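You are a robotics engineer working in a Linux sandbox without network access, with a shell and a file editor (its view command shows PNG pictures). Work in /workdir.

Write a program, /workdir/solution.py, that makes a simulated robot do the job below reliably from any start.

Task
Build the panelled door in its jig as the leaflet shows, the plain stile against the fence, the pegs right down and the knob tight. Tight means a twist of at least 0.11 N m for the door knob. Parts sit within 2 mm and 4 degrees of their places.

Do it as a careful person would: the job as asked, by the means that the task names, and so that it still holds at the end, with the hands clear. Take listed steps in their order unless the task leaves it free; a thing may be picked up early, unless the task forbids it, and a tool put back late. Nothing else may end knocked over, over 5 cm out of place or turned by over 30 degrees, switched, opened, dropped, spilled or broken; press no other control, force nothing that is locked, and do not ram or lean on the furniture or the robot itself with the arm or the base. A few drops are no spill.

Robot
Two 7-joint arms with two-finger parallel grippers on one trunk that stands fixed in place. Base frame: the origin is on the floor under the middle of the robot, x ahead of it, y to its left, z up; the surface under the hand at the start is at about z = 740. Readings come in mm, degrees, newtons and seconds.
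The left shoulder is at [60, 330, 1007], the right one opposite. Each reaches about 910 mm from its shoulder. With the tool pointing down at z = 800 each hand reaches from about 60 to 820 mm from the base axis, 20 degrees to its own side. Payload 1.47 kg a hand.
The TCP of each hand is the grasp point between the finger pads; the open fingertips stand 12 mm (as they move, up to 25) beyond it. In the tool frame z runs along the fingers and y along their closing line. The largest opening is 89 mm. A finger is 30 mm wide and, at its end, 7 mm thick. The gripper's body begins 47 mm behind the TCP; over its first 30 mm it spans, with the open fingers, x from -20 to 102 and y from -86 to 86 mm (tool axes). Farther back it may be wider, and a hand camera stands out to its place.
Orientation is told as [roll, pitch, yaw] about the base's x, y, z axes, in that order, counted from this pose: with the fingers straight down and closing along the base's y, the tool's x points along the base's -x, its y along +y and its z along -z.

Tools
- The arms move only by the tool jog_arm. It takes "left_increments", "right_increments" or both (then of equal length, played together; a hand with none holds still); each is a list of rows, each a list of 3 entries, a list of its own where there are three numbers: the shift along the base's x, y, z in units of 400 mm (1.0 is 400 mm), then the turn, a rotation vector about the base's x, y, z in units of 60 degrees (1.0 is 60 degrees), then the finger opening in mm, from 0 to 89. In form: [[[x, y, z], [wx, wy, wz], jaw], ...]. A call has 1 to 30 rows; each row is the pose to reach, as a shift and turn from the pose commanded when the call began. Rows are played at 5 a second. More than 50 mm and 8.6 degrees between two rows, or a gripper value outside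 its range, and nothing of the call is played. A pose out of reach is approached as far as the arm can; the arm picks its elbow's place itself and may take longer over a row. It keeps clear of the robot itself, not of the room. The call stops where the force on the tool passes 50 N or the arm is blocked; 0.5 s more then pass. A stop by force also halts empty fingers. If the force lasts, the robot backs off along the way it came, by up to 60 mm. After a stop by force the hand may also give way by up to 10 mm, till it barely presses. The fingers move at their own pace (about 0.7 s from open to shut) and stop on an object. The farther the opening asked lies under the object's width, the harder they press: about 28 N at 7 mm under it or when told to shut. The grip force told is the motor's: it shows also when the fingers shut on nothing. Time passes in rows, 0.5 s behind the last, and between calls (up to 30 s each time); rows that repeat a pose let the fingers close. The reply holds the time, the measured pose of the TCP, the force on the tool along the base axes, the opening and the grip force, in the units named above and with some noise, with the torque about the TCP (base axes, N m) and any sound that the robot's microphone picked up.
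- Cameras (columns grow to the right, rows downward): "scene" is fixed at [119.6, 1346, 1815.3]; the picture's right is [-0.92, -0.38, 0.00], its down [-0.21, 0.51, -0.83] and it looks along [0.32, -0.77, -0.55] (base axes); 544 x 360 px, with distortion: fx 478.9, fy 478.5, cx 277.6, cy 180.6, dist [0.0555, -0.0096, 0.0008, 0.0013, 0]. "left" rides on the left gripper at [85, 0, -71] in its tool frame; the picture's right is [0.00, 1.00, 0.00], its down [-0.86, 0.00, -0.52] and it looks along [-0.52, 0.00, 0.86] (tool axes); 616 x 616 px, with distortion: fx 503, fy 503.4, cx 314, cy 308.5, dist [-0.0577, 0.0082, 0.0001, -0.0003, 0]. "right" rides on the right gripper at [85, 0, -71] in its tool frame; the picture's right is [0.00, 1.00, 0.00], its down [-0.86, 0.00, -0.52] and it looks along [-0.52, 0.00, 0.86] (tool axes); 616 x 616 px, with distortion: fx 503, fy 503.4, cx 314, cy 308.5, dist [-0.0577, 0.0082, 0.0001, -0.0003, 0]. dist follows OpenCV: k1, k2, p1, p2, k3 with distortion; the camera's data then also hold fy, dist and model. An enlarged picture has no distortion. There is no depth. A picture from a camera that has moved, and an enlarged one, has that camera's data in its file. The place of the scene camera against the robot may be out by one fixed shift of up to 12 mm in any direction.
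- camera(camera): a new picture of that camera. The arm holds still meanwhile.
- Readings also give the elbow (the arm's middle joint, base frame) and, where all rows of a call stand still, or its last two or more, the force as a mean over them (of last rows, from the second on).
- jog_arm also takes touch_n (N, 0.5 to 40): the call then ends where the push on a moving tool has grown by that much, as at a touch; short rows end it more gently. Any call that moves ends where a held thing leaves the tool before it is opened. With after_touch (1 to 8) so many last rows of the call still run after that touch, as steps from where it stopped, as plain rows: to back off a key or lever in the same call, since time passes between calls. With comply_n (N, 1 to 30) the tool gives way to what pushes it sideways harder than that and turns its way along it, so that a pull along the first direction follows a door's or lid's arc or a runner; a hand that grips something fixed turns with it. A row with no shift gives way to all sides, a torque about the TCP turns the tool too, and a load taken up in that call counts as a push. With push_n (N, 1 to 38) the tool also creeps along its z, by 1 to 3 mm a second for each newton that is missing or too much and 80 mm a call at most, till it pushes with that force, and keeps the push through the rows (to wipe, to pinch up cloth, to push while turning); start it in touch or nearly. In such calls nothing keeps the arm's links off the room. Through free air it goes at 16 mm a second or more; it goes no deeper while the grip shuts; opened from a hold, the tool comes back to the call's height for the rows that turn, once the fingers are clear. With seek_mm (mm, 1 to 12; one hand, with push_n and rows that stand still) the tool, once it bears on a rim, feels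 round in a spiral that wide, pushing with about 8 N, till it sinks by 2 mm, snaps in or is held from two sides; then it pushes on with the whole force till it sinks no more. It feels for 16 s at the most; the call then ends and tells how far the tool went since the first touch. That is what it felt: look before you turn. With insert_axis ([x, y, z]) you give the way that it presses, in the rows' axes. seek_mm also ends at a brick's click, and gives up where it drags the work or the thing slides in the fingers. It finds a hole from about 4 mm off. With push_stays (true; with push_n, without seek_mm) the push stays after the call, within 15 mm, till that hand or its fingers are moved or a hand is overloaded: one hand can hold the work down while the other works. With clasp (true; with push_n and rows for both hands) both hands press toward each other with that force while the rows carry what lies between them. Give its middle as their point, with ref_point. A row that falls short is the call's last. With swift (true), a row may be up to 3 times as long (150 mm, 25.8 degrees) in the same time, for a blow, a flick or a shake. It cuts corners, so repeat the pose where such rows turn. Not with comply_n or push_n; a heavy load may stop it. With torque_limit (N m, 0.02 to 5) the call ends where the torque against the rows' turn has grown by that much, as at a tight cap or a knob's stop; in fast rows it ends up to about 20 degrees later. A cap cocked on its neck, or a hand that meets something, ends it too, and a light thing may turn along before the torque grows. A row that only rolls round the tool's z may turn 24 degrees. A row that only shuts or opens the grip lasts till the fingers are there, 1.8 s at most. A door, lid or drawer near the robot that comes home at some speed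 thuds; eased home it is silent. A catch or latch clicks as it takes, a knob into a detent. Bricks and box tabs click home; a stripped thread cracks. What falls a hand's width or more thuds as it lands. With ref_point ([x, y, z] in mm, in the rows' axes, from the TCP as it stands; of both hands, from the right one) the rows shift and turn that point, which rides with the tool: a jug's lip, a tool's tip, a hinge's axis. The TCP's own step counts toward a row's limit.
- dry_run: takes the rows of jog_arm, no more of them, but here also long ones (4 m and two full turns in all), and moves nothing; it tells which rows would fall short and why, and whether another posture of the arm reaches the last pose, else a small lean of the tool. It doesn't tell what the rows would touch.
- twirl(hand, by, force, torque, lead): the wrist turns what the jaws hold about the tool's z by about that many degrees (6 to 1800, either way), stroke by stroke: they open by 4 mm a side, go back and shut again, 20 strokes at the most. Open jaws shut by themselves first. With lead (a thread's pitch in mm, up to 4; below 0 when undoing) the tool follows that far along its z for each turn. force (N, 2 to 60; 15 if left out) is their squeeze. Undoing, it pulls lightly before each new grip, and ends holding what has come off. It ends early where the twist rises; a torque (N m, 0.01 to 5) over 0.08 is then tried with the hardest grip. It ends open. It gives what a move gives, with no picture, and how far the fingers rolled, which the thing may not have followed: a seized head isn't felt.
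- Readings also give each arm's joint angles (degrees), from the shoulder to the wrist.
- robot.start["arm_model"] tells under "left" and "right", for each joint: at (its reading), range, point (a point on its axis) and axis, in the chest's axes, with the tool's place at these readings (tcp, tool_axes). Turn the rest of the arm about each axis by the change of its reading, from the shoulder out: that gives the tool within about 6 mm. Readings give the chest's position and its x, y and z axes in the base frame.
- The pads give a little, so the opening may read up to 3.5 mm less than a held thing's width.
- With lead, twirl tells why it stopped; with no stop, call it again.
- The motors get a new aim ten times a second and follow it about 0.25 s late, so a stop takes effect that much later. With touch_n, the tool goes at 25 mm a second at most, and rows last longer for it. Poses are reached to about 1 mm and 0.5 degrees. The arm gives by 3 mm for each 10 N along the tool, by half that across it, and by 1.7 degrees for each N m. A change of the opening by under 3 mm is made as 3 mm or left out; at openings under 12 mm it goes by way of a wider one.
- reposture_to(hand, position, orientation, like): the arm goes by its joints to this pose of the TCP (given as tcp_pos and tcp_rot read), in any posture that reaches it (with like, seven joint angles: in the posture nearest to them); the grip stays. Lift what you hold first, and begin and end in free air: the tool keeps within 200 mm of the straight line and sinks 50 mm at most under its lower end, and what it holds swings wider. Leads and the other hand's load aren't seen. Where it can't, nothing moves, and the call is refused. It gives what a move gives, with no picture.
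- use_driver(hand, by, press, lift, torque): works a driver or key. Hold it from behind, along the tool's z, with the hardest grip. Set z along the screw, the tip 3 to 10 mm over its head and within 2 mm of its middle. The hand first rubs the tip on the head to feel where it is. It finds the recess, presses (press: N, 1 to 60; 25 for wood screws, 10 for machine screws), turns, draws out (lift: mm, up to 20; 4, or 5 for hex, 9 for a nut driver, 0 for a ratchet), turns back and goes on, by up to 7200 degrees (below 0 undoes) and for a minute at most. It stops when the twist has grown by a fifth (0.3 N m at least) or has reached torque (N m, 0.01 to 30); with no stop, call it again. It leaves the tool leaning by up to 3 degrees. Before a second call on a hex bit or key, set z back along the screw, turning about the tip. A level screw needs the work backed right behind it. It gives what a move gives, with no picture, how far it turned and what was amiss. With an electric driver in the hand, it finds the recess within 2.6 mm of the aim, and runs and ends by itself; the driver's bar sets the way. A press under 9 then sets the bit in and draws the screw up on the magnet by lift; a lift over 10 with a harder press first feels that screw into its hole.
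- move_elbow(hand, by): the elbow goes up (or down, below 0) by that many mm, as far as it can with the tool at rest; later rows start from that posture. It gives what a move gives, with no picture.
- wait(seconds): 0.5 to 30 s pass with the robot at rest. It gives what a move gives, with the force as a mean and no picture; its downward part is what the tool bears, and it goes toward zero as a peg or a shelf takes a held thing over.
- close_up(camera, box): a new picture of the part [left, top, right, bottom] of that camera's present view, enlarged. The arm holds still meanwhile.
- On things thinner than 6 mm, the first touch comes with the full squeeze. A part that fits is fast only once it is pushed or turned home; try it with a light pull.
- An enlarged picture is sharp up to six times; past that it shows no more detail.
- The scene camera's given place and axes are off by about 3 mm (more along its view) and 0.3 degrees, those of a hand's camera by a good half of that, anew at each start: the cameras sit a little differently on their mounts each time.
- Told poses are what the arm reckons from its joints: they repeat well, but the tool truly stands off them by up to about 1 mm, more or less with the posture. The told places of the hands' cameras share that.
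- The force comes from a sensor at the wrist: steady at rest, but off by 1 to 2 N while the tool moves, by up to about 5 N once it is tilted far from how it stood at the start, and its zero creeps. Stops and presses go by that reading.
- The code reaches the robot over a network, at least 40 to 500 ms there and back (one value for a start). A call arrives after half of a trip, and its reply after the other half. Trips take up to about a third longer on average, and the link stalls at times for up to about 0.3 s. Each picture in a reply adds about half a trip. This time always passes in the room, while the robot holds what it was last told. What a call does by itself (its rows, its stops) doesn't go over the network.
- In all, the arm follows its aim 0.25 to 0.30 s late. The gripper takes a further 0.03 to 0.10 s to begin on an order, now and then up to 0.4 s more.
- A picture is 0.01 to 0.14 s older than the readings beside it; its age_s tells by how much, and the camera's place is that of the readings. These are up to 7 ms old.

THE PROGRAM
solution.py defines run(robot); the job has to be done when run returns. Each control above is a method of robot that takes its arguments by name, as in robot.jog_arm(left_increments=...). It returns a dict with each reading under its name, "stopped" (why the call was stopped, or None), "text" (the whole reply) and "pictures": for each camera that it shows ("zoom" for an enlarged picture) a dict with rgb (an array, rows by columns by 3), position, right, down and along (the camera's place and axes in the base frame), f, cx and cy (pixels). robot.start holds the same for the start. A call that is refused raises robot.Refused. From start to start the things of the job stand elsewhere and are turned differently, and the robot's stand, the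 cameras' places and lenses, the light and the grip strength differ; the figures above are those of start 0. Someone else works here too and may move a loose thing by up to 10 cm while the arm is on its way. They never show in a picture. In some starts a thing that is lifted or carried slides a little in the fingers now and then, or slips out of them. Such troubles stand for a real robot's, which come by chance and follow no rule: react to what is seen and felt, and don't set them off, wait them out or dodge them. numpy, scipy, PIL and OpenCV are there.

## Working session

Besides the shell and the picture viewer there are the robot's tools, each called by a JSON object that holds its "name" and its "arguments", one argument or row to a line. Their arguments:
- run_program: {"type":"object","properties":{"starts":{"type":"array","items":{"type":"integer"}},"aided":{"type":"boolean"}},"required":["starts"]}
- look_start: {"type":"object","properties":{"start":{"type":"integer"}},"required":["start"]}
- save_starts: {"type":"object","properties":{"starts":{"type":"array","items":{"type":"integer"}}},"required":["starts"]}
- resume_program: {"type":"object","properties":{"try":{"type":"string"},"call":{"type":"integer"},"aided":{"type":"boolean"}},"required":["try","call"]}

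Start 0 reads:
t: 0.0
left_tcp_pos: [400.1, 233.2, 1042.2]
left_tcp_rot: [0.0, 0.0, 0.0]
left_contact_force: [0.0, 0.0, 0.0]
left_moment: [0.0, 0.0, 0.0]
left_finger_gap: 88.9
left_gripper_force: 0.0
left_joint angles: [69.3, -35.0, -40.9, 127.2, -22.3, 81.3, -142.5]
left_elbow: [44.0, 469.0, 1270.0]
right_tcp_pos: [435.1, -158.0, 1040.6]
right_tcp_rot: [0.0, 0.0, -0.1]
right_contact_force: [0.0, 0.0, 0.0]
right_moment: [0.0, 0.0, 0.0]
right_finger_gap: 88.9
right_gripper_force: 0.0
right_joint angles: [83.0, -21.5, -49.7, 117.8, -16.6, 77.0, -140.8]
right_elbow: [90.0, -410.0, 1292.1]
chest position: [0.1, -0.1, 1007.1]
chest axes: [[1.0, -0.0002, 0.0], [0.0002, 1.0, 0.0], [0.0, 0.0, 1.0]]
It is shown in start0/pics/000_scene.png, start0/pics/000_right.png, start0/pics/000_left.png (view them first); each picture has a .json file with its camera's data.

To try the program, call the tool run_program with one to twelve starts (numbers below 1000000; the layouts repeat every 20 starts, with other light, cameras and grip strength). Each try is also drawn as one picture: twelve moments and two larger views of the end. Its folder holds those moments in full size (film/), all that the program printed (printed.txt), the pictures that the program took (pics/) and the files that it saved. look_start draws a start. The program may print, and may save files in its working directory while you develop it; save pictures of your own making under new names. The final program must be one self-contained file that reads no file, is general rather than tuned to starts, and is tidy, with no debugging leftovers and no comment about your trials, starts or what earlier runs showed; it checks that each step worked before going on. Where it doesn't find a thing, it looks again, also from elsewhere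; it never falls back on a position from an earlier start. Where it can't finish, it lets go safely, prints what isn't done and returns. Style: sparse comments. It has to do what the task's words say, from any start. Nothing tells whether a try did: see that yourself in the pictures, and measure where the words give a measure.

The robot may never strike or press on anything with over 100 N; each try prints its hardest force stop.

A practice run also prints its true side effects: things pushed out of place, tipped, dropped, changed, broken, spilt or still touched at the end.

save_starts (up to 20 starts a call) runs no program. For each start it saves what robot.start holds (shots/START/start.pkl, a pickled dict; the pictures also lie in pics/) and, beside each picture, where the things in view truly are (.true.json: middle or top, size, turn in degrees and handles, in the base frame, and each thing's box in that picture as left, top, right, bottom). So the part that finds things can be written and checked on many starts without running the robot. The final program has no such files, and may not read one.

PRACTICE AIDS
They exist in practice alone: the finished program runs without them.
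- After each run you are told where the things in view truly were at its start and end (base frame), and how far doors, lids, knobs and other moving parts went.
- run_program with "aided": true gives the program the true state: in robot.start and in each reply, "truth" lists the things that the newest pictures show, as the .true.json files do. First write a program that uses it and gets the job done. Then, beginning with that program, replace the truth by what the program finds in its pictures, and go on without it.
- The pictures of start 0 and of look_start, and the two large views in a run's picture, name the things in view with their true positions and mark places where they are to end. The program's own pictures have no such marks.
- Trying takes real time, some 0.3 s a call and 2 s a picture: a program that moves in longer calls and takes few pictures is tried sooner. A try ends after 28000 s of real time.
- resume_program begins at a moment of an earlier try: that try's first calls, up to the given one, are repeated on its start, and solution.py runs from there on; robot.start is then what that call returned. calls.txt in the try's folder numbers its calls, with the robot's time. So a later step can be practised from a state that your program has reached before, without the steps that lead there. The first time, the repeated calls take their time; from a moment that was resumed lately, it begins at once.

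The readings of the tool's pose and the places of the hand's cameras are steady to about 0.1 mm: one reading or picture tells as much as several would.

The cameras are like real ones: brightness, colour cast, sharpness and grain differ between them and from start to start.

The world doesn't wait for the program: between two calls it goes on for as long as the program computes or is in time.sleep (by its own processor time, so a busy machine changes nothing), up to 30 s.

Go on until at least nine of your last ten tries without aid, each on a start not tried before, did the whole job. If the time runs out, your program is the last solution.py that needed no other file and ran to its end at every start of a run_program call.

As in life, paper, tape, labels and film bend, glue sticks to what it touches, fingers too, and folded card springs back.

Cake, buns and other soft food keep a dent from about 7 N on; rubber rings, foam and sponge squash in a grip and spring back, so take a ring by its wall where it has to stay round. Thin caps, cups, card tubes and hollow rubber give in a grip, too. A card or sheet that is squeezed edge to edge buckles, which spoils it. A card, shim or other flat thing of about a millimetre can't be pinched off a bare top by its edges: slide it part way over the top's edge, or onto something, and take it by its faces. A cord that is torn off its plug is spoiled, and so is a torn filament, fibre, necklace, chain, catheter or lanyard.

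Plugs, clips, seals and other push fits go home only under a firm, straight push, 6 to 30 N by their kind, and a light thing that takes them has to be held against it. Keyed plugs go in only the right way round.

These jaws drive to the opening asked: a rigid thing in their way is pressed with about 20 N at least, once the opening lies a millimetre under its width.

```bash
cd /workdir; ls -laR . | head -50; cat start0/pics/*.json; nproc; free -g; python3 -c "import cv2, scipy, numpy; print(cv2.__version__, scipy.__version__, numpy.__version__)"
```

```text
.:
total 16
drwxr-xr-x  4 agent agent 4096 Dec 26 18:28 .
drwxr-xr-x 22 root  root  4096 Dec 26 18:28 ..
drwxr-xr-x  2 agent agent 4096 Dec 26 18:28 pics
drwxr-xr-x  3 agent agent 4096 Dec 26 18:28 start0

./pics:
total 8
drwxr-xr-x 2 agent agent 4096 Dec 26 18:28 .
drwxr-xr-x 4 agent agent 4096 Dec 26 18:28 ..

./start0:
total 12
drwxr-xr-x 3 agent agent 4096 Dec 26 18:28 .
drwxr-xr-x 4 agent agent 4096 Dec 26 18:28 ..
drwxr-xr-x 2 agent agent 4096 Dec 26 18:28 pics

./start0/pics:
total 1252
drwxr-xr-x 2 agent agent   4096 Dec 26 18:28 .
drwxr-xr-x 3 agent agent   4096 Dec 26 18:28 ..
-rw-r--r-- 1 agent agent    273 Jan  1  1970 000_left.json
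-rw-r--r-- 1 agent agent 486696 Jan  1  1970 000_left.png
-rw-r--r-- 1 agent agent    270 Jan  1  1970 000_right.json
-rw-r--r-- 1 agent agent 434813 Jan  1  1970 000_right.png
-rw-r--r-- 1 agent agent    275 Jan  1  1970 000_scene.json
-rw-r--r-- 1 agent agent 332602 Jan  1  1970 000_scene.png
{"position": [315.1, 233.7, 1112.7], "right": [0.0019, 1.0, 0.0005], "down": [0.8552, -0.0019, 0.5184], "along": [0.5184, -0.0005, -0.8552], "f": 503.0, "cx": 314.0, "cy": 308.5, "fy": 503.4, "dist": [-0.0577, 0.0082, 0.0001, -0.0003, 0], "model": "radial", "age_s": 0.045}{"position": [349.9, -157.5, 1111.3], "right": [0.0037, 1.0, 0.001], "down": [0.8554, -0.0036, 0.518], "along": [0.518, -0.001, -0.8554], "f": 503.0, "cx": 314.0, "cy": 308.5, "fy": 503.4, "dist": [-0.0577, 0.0082, 0.0001, -0.0003, 0], "model": "radial", "age_s": 0.017}{"position": [119.6, 1346.0, 1815.3], "right": [-0.9244, -0.3814, 0.0], "down": [-0.2116, 0.5128, -0.832], "along": [0.3173, -0.7691, -0.5548], "f": 478.9, "cx": 277.6, "cy": 180.6, "fy": 478.5, "dist": [0.0555, -0.0096, 0.0008, 0.0013, 0], "model": "radial", "age_s": 0.047}2
               total        used        free      shared  buff/cache   available
Mem:               3           0           3           0           0           3
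Swap:              0           0           0
4.12.0 1.16.1 2.3.5
```

View /workdir/start0/pics/000_scene.png

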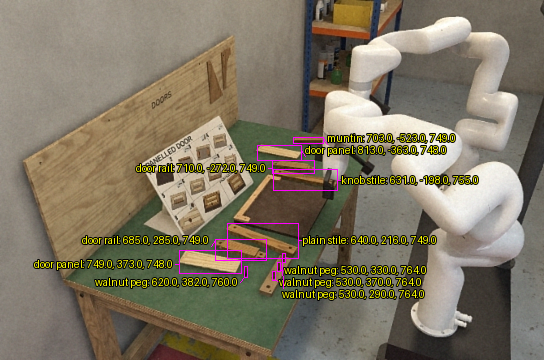

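View /workdir/start0/pics/000_right.png

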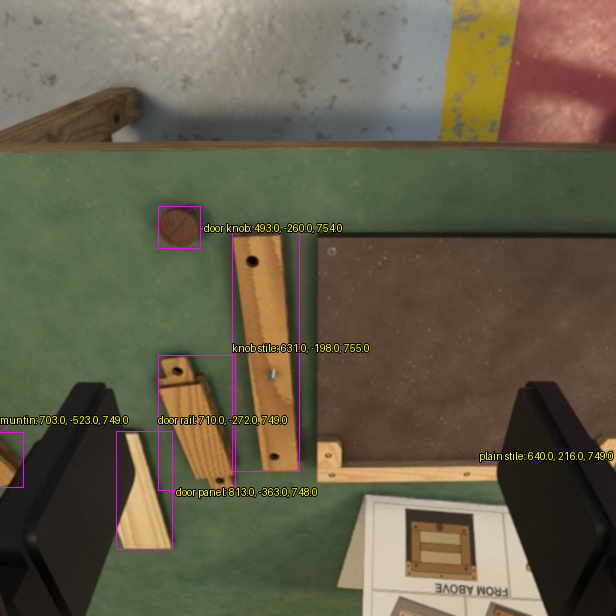

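View /workdir/start0/pics/000_left.png

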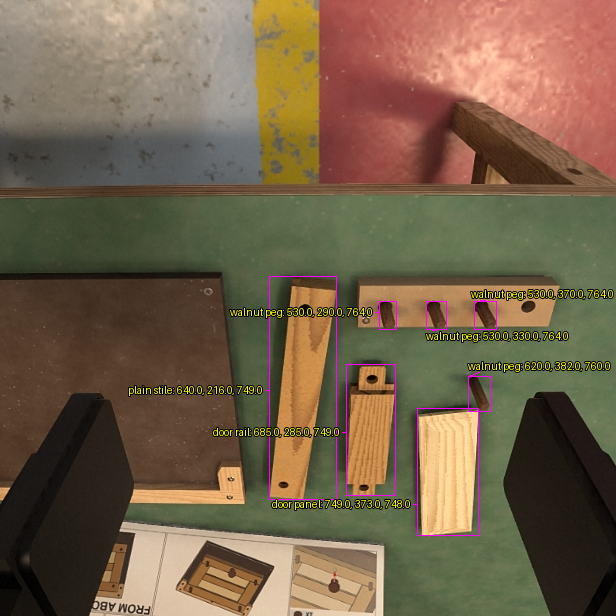

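{"name": "save_starts", "arguments": {
  "starts": [0,1,2,3,4,5,6,7,8,9,10,11,12,13,14,15,16,17,18,19]
}}

```text
shots/0: start.pkl, pics/000_scene.true.json, pics/000_right.true.json, pics/000_left.true.json
shots/1: start.pkl, pics/000_scene.true.json, pics/000_right.true.json, pics/000_left.true.json
shots/2: start.pkl, pics/000_scene.true.json, pics/000_right.true.json, pics/000_left.true.json
shots/3: start.pkl, pics/000_scene.true.json, pics/000_right.true.json, pics/000_left.true.json
shots/4: start.pkl, pics/000_scene.true.json, pics/000_right.true.json, pics/000_left.true.json
shots/5: start.pkl, pics/000_scene.true.json, pics/000_right.true.json, pics/000_left.true.json
shots/6: start.pkl, pics/000_scene.true.json, pics/000_right.true.json, pics/000_left.true.json
shots/7: start.pkl, pics/000_scene.true.json, pics/000_right.true.json, pics/000_left.true.json
shots/8: start.pkl, pics/000_scene.true.json, pics/000_right.true.json, pics/000_left.true.json
shots/9: start.pkl, pics/000_scene.true.json, pics/000_right.true.json, pics/000_left.true.json
shots/10: start.pkl, pics/000_scene.true.json, pics/000_right.true.json, pics/000_left.true.json
shots/11: start.pkl, pics/000_scene.true.json, pics/000_right.true.json, pics/000_left.true.json
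shots/12: start.pkl, pics/000_scene.true.json, pics/000_right.true.json, pics/000_left.true.json
shots/13: start.pkl, pics/000_scene.true.json, pics/000_right.true.json, pics/000_left.true.json
shots/14: start.pkl, pics/000_scene.true.json, pics/000_right.true.json, pics/000_left.true.json
shots/15: start.pkl, pics/000_scene.true.json, pics/000_right.true.json, pics/000_left.true.json
shots/16: start.pkl, pics/000_scene.true.json, pics/000_right.true.json, pics/000_left.true.json
shots/17: start.pkl, pics/000_scene.true.json, pics/000_right.true.json, pics/000_left.true.json
shots/18: start.pkl, pics/000_scene.true.json, pics/000_right.true.json, pics/000_left.true.json
shots/19: start.pkl, pics/000_scene.true.json, pics/000_right.true.json, pics/000_left.true.json
```

{"name": "look_start", "arguments": {
  "start": 1
}}

```text
t: 0.0
left_tcp_pos: [356.1, 163.0, 1089.1]
left_tcp_rot: [0.0, 0.0, 0.0]
left_contact_force: [0.0, 0.0, 0.0]
left_moment: [0.0, 0.0, 0.0]
left_finger_gap: 88.8
left_gripper_force: 0.0
left_joint angles: [53.0, -28.3, -17.7, 122.1, -8.3, 85.1, -141.9]
left_elbow: [16.1, 416.0, 1289.1]
right_tcp_pos: [538.3, -265.6, 997.8]
right_tcp_rot: [-0.1, -0.1, -0.1]
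right_contact_force: [0.0, 0.0, 0.0]
right_moment: [0.0, 0.0, 0.0]
right_finger_gap: 88.8
right_gripper_force: 0.1
right_joint angles: [-73.1, 22.6, 91.4, 109.2, -23.9, 72.8, -154.1]
right_elbow: [143.0, -420.9, 1278.1]
chest position: [0.1, 0.1, 1007.0]
chest axes: [[1.0, -0.0002, 0.0], [0.0002, 1.0, 0.0], [0.0, 0.0, 1.0]]
pictures: runs/002_start1/pics/000_scene.png, runs/002_start1/pics/000_right.png, runs/002_start1/pics/000_left.png
```

```bash
cd /workdir; ls shots/0/pics; cat shots/0/pics/000_scene.true.json; echo; cat shots/0/pics/000_right.true.json; echo; cat shots/0/pics/000_left.true.json; python3 -c "
import pickle
s=pickle.load(open('shots/0/start.pkl','rb'))
for k,v in s.items():
    if k=='pictures':
        for c,p in v.items(): print(c,{a:(b if a!='rgb' else b.shape) for a,b in p.items()})
    else: print(k,repr(v))
"
```

```text
000_left.json
000_left.png
000_left.true.json
000_right.json
000_right.png
000_right.true.json
000_scene.json
000_scene.png
000_scene.true.json
{"time_s": 0.0, "things": [{"name": "plain stile", "centre": [640.0, 216.0, 749.0], "size": [260.0, 36.0, 18.0], "yaw": -7.0, "tilt": 0, "foot_top_z": [740.0, 758.0], "box": [227, 223, 298, 258]}, {"name": "knob stile", "centre": [631.0, -198.0, 755.0], "size": [260.0, 36.0, 30.0], "yaw": 2.0, "tilt": 0, "foot_top_z": [740.0, 770.0], "box": [273, 169, 337, 190]}, {"name": "muntin", "centre": [703.0, -523.0, 749.0], "size": [192.0, 32.0, 18.0], "yaw": -157.0, "tilt": 0, "foot_top_z": [740.0, 758.0], "box": [293, 137, 323, 143]}, {"name": "door rail", "centre": [685.0, 285.0, 749.0], "size": [40.0, 178.0, 18.0], "yaw": 90.0, "tilt": 0, "foot_top_z": [740.0, 758.0], "box": [215, 239, 266, 260]}, {"name": "door panel", "centre": [749.0, 373.0, 748.0], "size": [192.0, 58.0, 16.0], "yaw": 8.0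, "tilt": 0, "foot_top_z": [740.0, 756.0], "box": [179, 250, 241, 273]}, {"name": "door rail", "centre": [710.0, -272.0, 749.0], "size": [40.0, 178.0, 18.0], "yaw": -81.0, "tilt": 0, "foot_top_z": [740.0, 758.0], "box": [272, 160, 314, 173]}, {"name": "door panel", "centre": [813.0, -363.0, 748.0], "size": [192.0, 58.0, 16.0], "yaw": -179.0, "tilt": 0, "foot_top_z": [740.0, 756.0], "box": [257, 145, 301, 160]}, {"name": "walnut peg", "centre": [620.0, 382.0, 760.0], "size": [10.0, 10.0, 40.0], "yaw": 33.0, "tilt": 0, "foot_top_z": [740.0, 780.0], "box": [244, 266, 247, 277]}, {"name": "walnut peg", "centre": [530.0, 370.0, 764.0], "size": [10.0, 10.0, 40.0], "yaw": -90.0, "tilt": 0, "foot_top_z": [744.0, 784.0], "box": [272, 271, 275, 280]}, {"name": "walnut peg", "centre": [530.0, 330.0, 764.0], "size": [10.0, 10.0, 40.0], "yaw": -90.0, "tilt": 0, "foot_top_z": [744.0, 784.0], "box": [277, 262, 280, 271]}, {"name": "walnut peg", "centre": [530.0, 290.0, 764.0], "size": [10.0, 10.0, 40.0], "yaw": -90.0, "tilt": 0, "foot_top_z": [744.0, 784.0], "box": [282, 253, 285, 262]}, {"name": "door knob", "centre": [493.0, -260.0, 754.0], "size": [30.0, 30.0, 27.0], "yaw": 19.0, "tilt": 0, "foot_top_z": [740.0, 767.0]}]}
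{"time_s": 0.0, "things": [{"name": "plain stile", "centre": [640.0, 216.0, 749.0], "size": [260.0, 36.0, 18.0], "yaw": -7.0, "tilt": 0, "foot_top_z": [740.0, 758.0], "box": [625, 443, 636, 470]}, {"name": "knob stile", "centre": [631.0, -198.0, 755.0], "size": [260.0, 36.0, 30.0], "yaw": 2.0, "tilt": 0, "foot_top_z": [740.0, 770.0], "box": [232, 227, 299, 471]}, {"name": "muntin", "centre": [703.0, -523.0, 749.0], "size": [192.0, 32.0, 18.0], "yaw": -157.0, "tilt": 0, "foot_top_z": [740.0, 758.0], "box": [-8, 432, 23, 487]}, {"name": "door rail", "centre": [685.0, 285.0, 749.0], "size": [40.0, 178.0, 18.0], "yaw": 90.0, "tilt": 0, "foot_top_z": [740.0, 758.0]}, {"name": "door panel", "centre": [749.0, 373.0, 748.0], "size": [192.0, 58.0, 16.0], "yaw": 8.0, "tilt": 0, "foot_top_z": [740.0, 756.0]}, {"name": "door rail", "centre": [710.0, -272.0, 749.0], "size": [40.0, 178.0, 18.0], "yaw": -81.0, "tilt": 0, "foot_top_z": [740.0, 758.0], "box": [158, 355, 235, 490]}, {"name": "door panel", "centre": [813.0, -363.0, 748.0], "size": [192.0, 58.0, 16.0], "yaw": -179.0, "tilt": 0, "foot_top_z": [740.0, 756.0], "box": [116, 431, 172, 549]}, {"name": "walnut peg", "centre": [620.0, 382.0, 760.0], "size": [10.0, 10.0, 40.0], "yaw": 33.0, "tilt": 0, "foot_top_z": [740.0, 780.0]}, {"name": "walnut peg", "centre": [530.0, 370.0, 764.0], "size": [10.0, 10.0, 40.0], "yaw": -90.0, "tilt": 0, "foot_top_z": [744.0, 784.0]}, {"name": "walnut peg", "centre": [530.0, 330.0, 764.0], "size": [10.0, 10.0, 40.0], "yaw": -90.0, "tilt": 0, "foot_top_z": [744.0, 784.0]}, {"name": "walnut peg", "centre": [530.0, 290.0, 764.0], "size": [10.0, 10.0, 40.0], "yaw": -90.0, "tilt": 0, "foot_top_z": [744.0, 784.0]}, {"name": "door knob", "centre": [493.0, -260.0, 754.0], "size": [30.0, 30.0, 27.0], "yaw":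 19.0, "tilt": 0, "foot_top_z": [740.0, 767.0], "box": [158, 206, 200, 248]}]}
{"time_s": 0.0, "things": [{"name": "plain stile", "centre": [640.0, 216.0, 749.0], "size": [260.0, 36.0, 18.0], "yaw": -7.0, "tilt": 0, "foot_top_z": [740.0, 758.0], "box": [269, 276, 336, 499]}, {"name": "knob stile", "centre": [631.0, -198.0, 755.0], "size": [260.0, 36.0, 30.0], "yaw": 2.0, "tilt": 0, "foot_top_z": [740.0, 770.0]}, {"name": "muntin", "centre": [703.0, -523.0, 749.0], "size": [192.0, 32.0, 18.0], "yaw": -157.0, "tilt": 0, "foot_top_z": [740.0, 758.0]}, {"name": "door rail", "centre": [685.0, 285.0, 749.0], "size": [40.0, 178.0, 18.0], "yaw": 90.0, "tilt": 0, "foot_top_z": [740.0, 758.0], "box": [346, 364, 395, 495]}, {"name": "door panel", "centre": [749.0, 373.0, 748.0], "size": [192.0, 58.0, 16.0], "yaw": 8.0, "tilt": 0, "foot_top_z": [740.0, 756.0], "box": [417, 408, 478, 535]}, {"name": "door rail", "centre": [710.0, -272.0, 749.0], "size": [40.0, 178.0, 18.0], "yaw": -81.0, "tilt": 0, "foot_top_z": [740.0, 758.0]}, {"name": "door panel", "centre": [813.0, -363.0, 748.0], "size": [192.0, 58.0, 16.0], "yaw": -179.0, "tilt": 0, "foot_top_z": [740.0, 756.0]}, {"name": "walnut peg", "centre": [620.0, 382.0, 760.0], "size": [10.0, 10.0, 40.0], "yaw": 33.0, "tilt": 0, "foot_top_z": [740.0, 780.0], "box": [468, 376, 490, 411]}, {"name": "walnut peg", "centre": [530.0, 370.0, 764.0], "size": [10.0, 10.0, 40.0], "yaw": -90.0, "tilt": 0, "foot_top_z": [744.0, 784.0], "box": [474, 301, 496, 329]}, {"name": "walnut peg", "centre": [530.0, 330.0, 764.0], "size": [10.0, 10.0, 40.0], "yaw": -90.0, "tilt": 0, "foot_top_z": [744.0, 784.0], "box": [426, 301, 446, 329]}, {"name": "walnut peg", "centre": [530.0, 290.0, 764.0], "size": [10.0, 10.0, 40.0], "yaw": -90.0, "tilt": 0, "foot_top_z":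 [744.0, 784.0], "box": [379, 301, 396, 329]}, {"name": "door knob", "centre": [493.0, -260.0, 754.0], "size": [30.0, 30.0, 27.0], "yaw": 19.0, "tilt": 0, "foot_top_z": [740.0, 767.0]}]}stopped None
text 't: 0.0\nleft_tcp_pos: [400.1, 233.2, 1042.2]\nleft_tcp_rot: [0.0, 0.0, 0.0]\nleft_contact_force: [0.0, 0.0, 0.0]\nleft_moment: [0.0, 0.0, 0.0]\nleft_finger_gap: 88.9\nleft_gripper_force: 0.0\nleft_joint angles: [69.3, -35.0, -40.9, 127.2, -22.3, 81.3, -142.5]\nleft_elbow: [44.0, 469.0, 1270.0]\nright_tcp_pos: [435.1, -158.0, 1040.6]\nright_tcp_rot: [0.0, 0.0, -0.1]\nright_contact_force: [0.0, 0.0, 0.0]\nright_moment: [0.0, 0.0, 0.0]\nright_finger_gap: 88.9\nright_gripper_force: 0.0\nright_joint angles: [83.0, -21.5, -49.7, 117.8, -16.6, 77.0, -140.8]\nright_elbow: [90.0, -410.0, 1292.1]\nchest position: [0.1, -0.1, 1007.1]\nchest axes: [[1.0, -0.0002, 0.0], [0.0002, 1.0, 0.0], [0.0, 0.0, 1.0]]'
t 0.0
left_tcp_pos [400.1, 233.2, 1042.2]
left_tcp_rot [0.0, 0.0, 0.0]
left_contact_force [0.0, 0.0, 0.0]
left_moment [0.0, 0.0, 0.0]
left_finger_gap 88.9
left_gripper_force 0.0
left_joint angles [69.3, -35.0, -40.9, 127.2, -22.3, 81.3, -142.5]
left_elbow [44.0, 469.0, 1270.0]
right_tcp_pos [435.1, -158.0, 1040.6]
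right_tcp_rot [0.0, 0.0, -0.1]
right_contact_force [0.0, 0.0, 0.0]
right_moment [0.0, 0.0, 0.0]
right_finger_gap 88.9
right_gripper_force 0.0
right_joint angles [83.0, -21.5, -49.7, 117.8, -16.6, 77.0, -140.8]
right_elbow [90.0, -410.0, 1292.1]
chest position [0.1, -0.1, 1007.1]
chest axes [[1.0, -0.0002, 0.0], [0.0002, 1.0, 0.0], [0.0, 0.0, 1.0]]
scene {'position': array([ 119.6, 1346. , 1815.3]), 'right': array([-0.9244, -0.3814,  0.    ]), 'down': array([-0.2116,  0.5128, -0.832 ]), 'along': array([ 0.3173, -0.7691, -0.5548]), 'f': 478.9, 'cx': 277.6, 'cy': 180.6, 'fy': 478.5, 'dist': array([ 0.0555, -0.0096,  0.0008,  0.0013,  0.    ]), 'model': 'radial', 'age_s': 0.047, 'rgb': (360, 544, 3)}
right {'position': array([ 349.9, -157.5, 1111.3]), 'right': array([0.0037, 1.    , 0.001 ]), 'down': array([ 0.8554, -0.0036,  0.518 ]), 'along': array([ 0.518 , -0.001 , -0.8554]), 'f': 503.0, 'cx': 314.0, 'cy': 308.5, 'fy': 503.4, 'dist': array([-0.0577,  0.0082,  0.0001, -0.0003,  0.    ]), 'model': 'radial', 'age_s': 0.017, 'rgb': (616, 616, 3)}
left {'position': array([ 315.1,  233.7, 1112.7]), 'right': array([1.9e-03, 1.0e+00, 5.0e-04]), 'down': array([ 0.8552, -0.0019,  0.5184]), 'along': array([ 5.184e-01, -5.000e-04, -8.552e-01]), 'f': 503.0, 'cx': 314.0, 'cy': 308.5, 'fy': 503.4, 'dist': array([-0.0577,  0.0082,  0.0001, -0.0003,  0.    ]), 'model': 'radial', 'age_s': 0.045, 'rgb': (616, 616, 3)}
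arm_model {'left': {'at': [69.33, -34.96, -40.92, 127.21, -22.3, 81.31, -142.52], 'range': [[-175.0, 175.0], [-116.0, 118.0], [-175.0, 175.0], [-3.0, 181.0], [-175.0, 175.0], [-95.0, 178.0], [-175.0, 175.0]], 'point': [[60.0, 330.0, 0.0], [60.0, 330.0, 0.0], [0.7, 487.1, 240.1], [44.4, 468.8, 262.9], [339.6, 279.5, 282.1], [339.6, 279.5, 282.1], [399.9, 233.3, 185.1]], 'axis': [[0.0, 0.0, -1.0], [0.9356, 0.353, 0.0], [0.2022, -0.5361, -0.8196], [0.5174, 0.769, -0.3753], [-0.7845, 0.6015, 0.1509], [0.6084, 0.7936, -0.0002], [-0.0001, 0.0003, 1.0]], 'slides': [False, False, False, False, False, False, False], 'tcp': [399.9, 233.2, 35.3], 'tool_axes': [[-1.0, -0.0001, -0.0001], [-0.0001, 1.0, -0.0003], [0.0001, -0.0003, -1.0]]}, 'right': {'at': [82.98, -21.46, -49.73, 117.81, -16.62, 76.99, -140.78], 'range': [[-175.0, 175.0], [-116.0, 118.0], [-175.0, 175.0], [-3.0, 181.0], [-175.0, 175.0], [-95.0, 178.0], [-175.0, 175.0]], 'point': [[60.0, -330.0, 0.0], [60.0, -330.0, 0.0], [46.9, -436.4, 272.7], [90.5, -410.0, 285.1], [376.3, -206.0, 280.4], [376.3, -206.0, 280.4], [435.3, -158.0, 183.4]], 'axis': [[0.0, 0.0, 1.0], [-0.9925, 0.1223, 0.0], [-0.0447, -0.3632, 0.9307], [-0.5547, 0.7838, 0.2792], [0.7558, 0.615, -0.225], [-0.6311, 0.7757, 0.0006], [-0.0003, 0.0005, -1.0]], 'slides': [False, False, False, False, False, False, False], 'tcp': [435.2, -157.9, 33.6], 'tool_axes': [[-1.0, 0.0015, 0.0003], [0.0015, 1.0, 0.0005], [-0.0003, 0.0005, -1.0]]}}
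```

View /workdir/runs/002_start1/pics/000_scene.png

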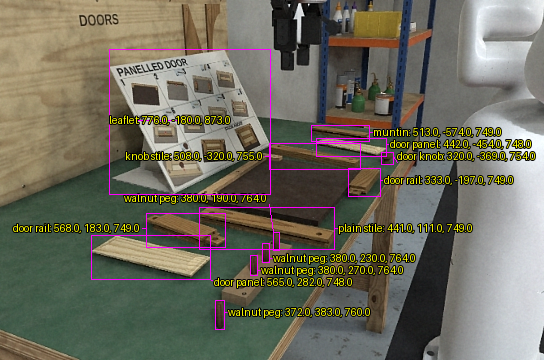

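```bash
cd /workdir; mkdir -p tmp dev; cat > dev/sheet.py <<'E'
import pickle, numpy as np, cv2, json
for g in range(4):
    rows=[]
    for s in range(g*5,g*5+5):
        st=pickle.load(open(f'shots/{s}/start.pkl','rb'))
        P=st['pictures']
        ims=[cv2.resize(P[c]['rgb'],(int(P[c]['rgb'].shape[1]*360/P[c]['rgb'].shape[0]),360),interpolation=cv2.INTER_AREA) for c in ('scene','right','left')]
        r=np.hstack(ims).copy(); cv2.putText(r,str(s),(5,25),0,1,(255,255,0),2)
        rows.append(r)
    w=max(r.shape[1] for r in rows)
    rows=[np.pad(r,((0,0),(0,w-r.shape[1]),(0,0))) for r in rows]
    cv2.imwrite(f'tmp/sheet{g}.png',np.vstack(rows)[:,:,::-1])
for s in range(20):
    st=pickle.load(open(f'shots/{s}/start.pkl','rb'))
    print('==',s,st['left_tcp_pos'],st['left_tcp_rot'],st['right_tcp_pos'],st['right_tcp_rot'],'scene',st['pictures']['scene']['position'],st['pictures']['scene']['f'], st['pictures']['left']['f'])
    seen={}
    for c in ('scene','right','left'):
        for t in json.load(open(f'shots/{s}/pics/000_{c}.true.json'))['things']:
            seen[(t['name'],tuple(t['centre']))]=t
    print('; '.join(f"{t['name'].replace('door ','').replace('walnut ','')} {[int(v) for v in t['centre']]} {t['yaw']:.0f}"+(f" tilt{t['tilt']}" if t['tilt'] else '') for t in seen.values()))
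    print(set((t['name'],tuple(t['size'])) for t in seen.values()) if s in (1,2,3) else '',end='')
E
python3 dev/sheet.py
```

```text
== 0 [400.1, 233.2, 1042.2] [0.0, 0.0, 0.0] [435.1, -158.0, 1040.6] [0.0, 0.0, -0.1] scene [ 119.6 1346.  1815.3] 478.9 503.0
plain stile [640, 216, 749] -7; knob stile [631, -198, 755] 2; muntin [703, -523, 749] -157; rail [685, 285, 749] 90; panel [749, 373, 748] 8; rail [710, -272, 749] -81; panel [813, -363, 748] -179; peg [620, 382, 760] 33; peg [530, 370, 764] -90; peg [530, 330, 764] -90; peg [530, 290, 764] -90; knob [493, -260, 754] 19
== 1 [356.1, 163.0, 1089.1] [0.0, 0.0, 0.0] [538.3, -265.6, 997.8] [-0.1, -0.1, -0.1] scene [  84.   811.6 1146.5] 471.6 503.0
plain stile [441, 111, 749] -179; knob stile [508, -320, 755] -8; muntin [513, -574, 749] -6; rail [568, 183, 749] -99; panel [565, 282, 748] 1; rail [333, -197, 749] 180; panel [442, -454, 748] -10; peg [372, 383, 760] -36; peg [380, 270, 764] -90; peg [380, 230, 764] -90; peg [380, 190, 764] -90; knob [320, -369, 754] 135; leaflet [776, -180, 873] -95
{('plain stile', (260.0, 36.0, 18.0)), ('muntin', (192.0, 32.0, 18.0)), ('leaflet', (420.0, 193.0, 265.0)), ('door knob', (30.0, 30.0, 27.0)), ('walnut peg', (10.0, 10.0, 40.0)), ('knob stile', (260.0, 36.0, 30.0)), ('door rail', (40.0, 178.0, 18.0)), ('door panel', (192.0, 58.0, 16.0))}== 2 [380.2, 263.8, 1090.8] [0.0, 0.0, 0.0] [453.6, -93.3, 1045.1] [0.0, 0.0, -0.2] scene [ 417.   659.4 1714.6] 310.5 503.0
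plain stile [620, 257, 749] -179; knob stile [578, -153, 755] -6; muntin [659, -420, 749] 179; rail [613, 352, 749] 81; panel [687, 480, 748] 166; rail [654, -234, 749] -92; panel [640, -316, 748] 0; peg [556, 537, 760] -125; peg [480, 420, 764] -90; peg [480, 380, 764] -90; peg [480, 340, 764] -90; knob [490, -267, 754] 59
{('plain stile', (260.0, 36.0, 18.0)), ('muntin', (192.0, 32.0, 18.0)), ('door knob', (30.0, 30.0, 27.0)), ('walnut peg', (10.0, 10.0, 40.0)), ('knob stile', (260.0, 36.0, 30.0)), ('door rail', (40.0, 178.0, 18.0)), ('door panel', (192.0, 58.0, 16.0))}== 3 [396.8, 238.2, 1086.6] [0.0, 0.1, -0.1] [387.2, -58.6, 1060.5] [0.0, 0.0, 0.0] scene [   8.3 -789.9 1544.1] 478.9 503.0
plain stile [390, 200, 749] 179; knob stile [433, -242, 755] -3; muntin [473, -437, 749] 174; rail [558, 302, 749] -103; panel [505, 413, 748] 10; rail [483, -540, 749] 104; panel [485, -341, 748] 176; peg [359, 381, 760] -47; peg [330, 330, 764] -90; peg [381, 277, 760] 4; knob [339, -350, 754] 38; leaflet [734, -134, 873] -83
{('plain stile', (260.0, 36.0, 18.0)), ('muntin', (192.0, 32.0, 18.0)), ('leaflet', (420.0, 193.0, 265.0)), ('door knob', (30.0, 30.0, 27.0)), ('walnut peg', (10.0, 10.0, 40.0)), ('knob stile', (260.0, 36.0, 30.0)), ('door rail', (40.0, 178.0, 18.0)), ('door panel', (192.0, 58.0, 16.0))}== 4 [420.1, 252.9, 1009.6] [0.0, 0.0, 0.0] [439.0, -146.6, 1032.6] [0.0, 0.0, 0.0] scene [ -25.8 -791.1 1401.4] 456.9 503.0
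plain stile [489, 157, 749] 7; knob stile [508, -267, 755] 174; muntin [481, -535, 749] -10; rail [543, 230, 749] 88; panel [631, 339, 748] 20; rail [535, -335, 749] -90; panel [538, -425, 748] -11; peg [452, 422, 760] -39; peg [380, 320, 764] -90; peg [380, 280, 764] -90; peg [380, 240, 764] -90; knob [375, -364, 754] -57; leaflet [820, -40, 873] -98
== 5 [358.2, 292.6, 1090.4] [0.0, 0.0, -0.1] [462.3, -19.5, 1080.4] [0.0, -0.1, 0.0] scene [ 317.3 -719.3 1550.1] 414.8 503.0
plain stile [545, 264, 749] -1; knob stile [437, -171, 755] -177; muntin [601, -394, 749] -3; rail [526, 343, 749] 93; panel [581, 443, 748] 16; rail [515, -234, 749] -92; panel [522, -316, 748] 2; peg [428, 556, 760] -162; peg [380, 420, 764] -90; peg [380, 380, 764] -90; peg [380, 340, 764] -90; knob [319, -318, 754] 156; leaflet [818, 2, 873] -82
== 6 [427.9, 265.2, 1004.7] [0.0, -0.1, -0.1] [444.8, -127.3, 1026.1] [0.0, 0.0, 0.0] scene [  39.9  861.2 2022.9] 478.9 503.0
plain stile [478, 208, 749] -4; knob stile [490, -178, 755] 179; muntin [654, -495, 749] 178; rail [570, 308, 749] 109; panel [601, 473, 748] 80; rail [521, -288, 749] -86; panel [500, -369, 748] -2; peg [481, 528, 760] -83; peg [526, 475, 760] -114; peg [380, 330, 764] -90; peg [380, 290, 764] -90; knob [466, -229, 754] -177; leaflet [802, -61, 873] -97
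== 7 [376.9, 268.8, 1090.0] [0.1, 0.1, 0.0] [388.6, -50.4, 1071.8] [0.0, 0.0, -0.1] scene [-308.5 -903.9 2260.6] 478.9 503.0
plain stile [496, 276, 749] 0; knob stile [619, -176, 755] -1; muntin [515, -370, 749] 4; rail [512, 338, 749] 91; panel [584, 447, 748] 25; rail [625, -455, 749] 80; panel [610, -251, 748] -3; peg [463, 410, 760] -88; peg [380, 420, 764] -90; peg [380, 380, 764] -90; peg [380, 340, 764] -90; knob [390, -195, 754] 139
== 8 [421.9, 327.6, 1025.6] [0.1, 0.0, 0.0] [443.8, -132.2, 983.3] [0.0, 0.0, 0.0] scene [  84.5 -854.8 1397.3] 359.7 503.0
plain stile [528, 200, 749] 172; knob stile [393, -207, 755] 178; muntin [368, -501, 749] 156; rail [501, 278, 749] 88; panel [474, 414, 748] -36; rail [503, -280, 749] -94; panel [499, -355, 748] 0; peg [313, 454, 760] 109; peg [330, 370, 764] -90; peg [330, 330, 764] -90; peg [330, 290, 764] -90; knob [365, -365, 754] 123; leaflet [775, 47, 873] -90
== 9 [409.6, 309.7, 1037.6] [0.0, 0.0, -0.1] [453.4, -92.1, 1043.0] [-0.1, 0.1, 0.0] scene [  96.5 -928.8 1662. ] 478.9 503.0
plain stile [547, 265, 749] 1; knob stile [527, -168, 755] -2; muntin [542, -384, 749] 6; rail [635, 335, 749] 90; panel [774, 467, 748] 126; rail [622, -233, 749] -88; panel [652, -310, 748] 0; peg [548, 531, 760] -114; peg [480, 420, 764] -90; peg [480, 380, 764] -90; peg [480, 340, 764] -90; knob [508, -302, 754] 8
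== 10 [406.2, 221.8, 1032.6] [0.0, 0.0, -0.1] [441.2, -140.5, 985.8] [-0.1, 0.0, 0.2] scene [ 390.2  687.4 1591.6] 315.2 503.0
plain stile [660, 153, 749] 3; knob stile [614, -248, 755] 1; muntin [595, -545, 749] 142; rail [669, 230, 749] 93; panel [659, 378, 748] -70; rail [679, -324, 749] -82; panel [695, -408, 748] -3; peg [542, 391, 760] -160; peg [530, 320, 764] -90; peg [530, 280, 764] -90; peg [516, 207, 760] 46; knob [516, -324, 754] -70
== 11 [390.4, 248.9, 1090.4] [0.0, 0.0, 0.0] [453.2, -93.7, 994.4] [0.0, 0.0, 0.0] scene [-228.4  782.6 2266.5] 478.9 503.0
plain stile [597, 270, 749] 2; knob stile [604, -156, 755] 1; muntin [604, -420, 749] 87; rail [657, 343, 749] 91; panel [692, 457, 748] 151; rail [572, -249, 749] -95; panel [790, -305, 748] -178; peg [565, 510, 760] 6; peg [480, 420, 764] -90; peg [480, 380, 764] -90; peg [480, 340, 764] -90; knob [439, -287, 754] 74
== 12 [500.4, 423.5, 1061.4] [0.0, 0.0, -0.1] [459.1, -58.3, 1041.7] [0.0, 0.0, 0.0] scene [ 173.9 -760.7 1466.7] 449.9 503.0
plain stile [541, 310, 749] -3; knob stile [559, -130, 755] -162; muntin [638, -381, 749] 41; rail [632, 380, 749] -87; panel [644, 549, 748] 43; rail [382, 69, 749] 177; panel [597, -255, 748] -3; peg [602, 426, 760] 158; peg [430, 470, 764] -90; peg [430, 430, 764] -90; peg [430, 390, 764] -90; knob [422, -255, 754] -119
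== 13 [482.8, 413.5, 1042.0] [0.0, 0.0, -0.1] [385.1, -72.4, 1075.3] [0.0, -0.1, 0.0] scene [  19.1 -764.7 1457.6] 478.9 503.0
plain stile [525, 260, 749] 9; knob stile [655, -154, 755] -1; muntin [629, -458, 749] 122; rail [575, 349, 749] 91; panel [659, 444, 748] 3; rail [604, -221, 749] -91; panel [548, -311, 748] -5; peg [430, 460, 764] -90; peg [430, 420, 764] -90; peg [430, 380, 764] -90; peg [430, 340, 764] -90; knob [405, -192, 754] 83
== 14 [446.8, 468.7, 1041.0] [0.0, 0.0, 0.0] [390.6, -29.3, 1069.9] [0.0, 0.0, 0.0] scene [ 283.2 -650.7 1664.1] 347.7 503.0
plain stile [551, 320, 749] 0; knob stile [535, -118, 755] 4; muntin [556, -405, 749] -39; rail [562, 396, 749] 98; panel [587, 540, 748] 143; rail [535, -185, 749] -90; panel [540, -266, 748] 0; peg [380, 470, 764] -90; peg [380, 430, 764] -90; peg [380, 390, 764] -90; knob [340, -276, 754] 7
== 15 [447.9, 408.3, 1085.3] [0.0, 0.0, 0.0] [535.2, -18.2, 1025.9] [0.0, 0.0, -0.1] scene [ 423.4  734.  1657.7] 343.3 503.0
plain stile [649, 302, 749] 5; knob stile [606, -112, 755] -2; muntin [783, -384, 749] -156; rail [769, 377, 749] 94; panel [762, 482, 748] -4; rail [685, -185, 749] -90; panel [710, -252, 748] -1; peg [530, 510, 764] -90; peg [530, 470, 764] -90; peg [530, 430, 764] -90; peg [530, 390, 764] -90; knob [551, -206, 754] 151
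== 16 [538.4, 345.0, 1001.6] [0.0, -0.1, 0.0] [456.2, -78.6, 1020.1] [0.0, 0.0, 0.0] scene [ 260.5 -917.2 1466. ] 377.0 503.0
plain stile [478, 206, 749] 2; knob stile [544, -197, 755] 0; muntin [579, -489, 749] 138; rail [522, 288, 749] 98; panel [530, 396, 748] -13; rail [544, -263, 749] -86; panel [531, -362, 748] 4; peg [380, 290, 764] -90; knob [334, -219, 754] -114; leaflet [774, 135, 873] -84
== 17 [502.4, 283.3, 985.0] [0.0, -0.1, 0.0] [456.2, -78.5, 983.5] [0.0, 0.0, -0.1] scene [  32.2 -751.2 1449.3] 478.9 503.0
plain stile [643, 214, 749] -180; knob stile [690, -213, 755] 2; muntin [692, -497, 749] -154; rail [476, 447, 749] -169; panel [793, 340, 748] 169; rail [592, -283, 749] -82; panel [703, -369, 748] 4; peg [702, 486, 760] 153; peg [530, 370, 764] -90; peg [530, 330, 764] -90; peg [530, 290, 764] -90; knob [544, -358, 754] -8
== 18 [463.4, 264.1, 981.1] [0.0, 0.0, -0.1] [524.6, -76.3, 1046.2] [0.0, 0.0, 0.0] scene [ 250.6 -788.7 1597.7] 465.5 503.0
plain stile [638, 206, 749] -8; knob stile [593, -197, 755] 4; muntin [686, -489, 749] -142; rail [650, 319, 749] 93; panel [642, 404, 748] -6; rail [611, -269, 749] -86; panel [657, -354, 748] 0; peg [453, 455, 760] 136; peg [480, 370, 764] -90; peg [480, 330, 764] -90; peg [480, 290, 764] -90; knob [461, -331, 754] 151; leaflet [895, 48, 873] -92
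== 19 [550.5, 335.7, 1029.1] [0.0, -0.1, 0.0] [461.3, -37.4, 1021.8] [0.0, 0.0, 0.0] scene [ 314.5 -728.1 1572.4] 332.0 503.0
plain stile [604, 254, 749] -8; knob stile [595, -156, 755] -2; muntin [560, -467, 749] 5; rail [620, 335, 749] 90; panel [671, 456, 748] 160; rail [589, -231, 749] 83; panel [573, -328, 748] -4; peg [449, 519, 760] -62; peg [485, 456, 745] 38 tilt90; peg [367, 264, 760] 23; knob [412, -160, 754] -160; leaflet [867, -43, 873] -87
```

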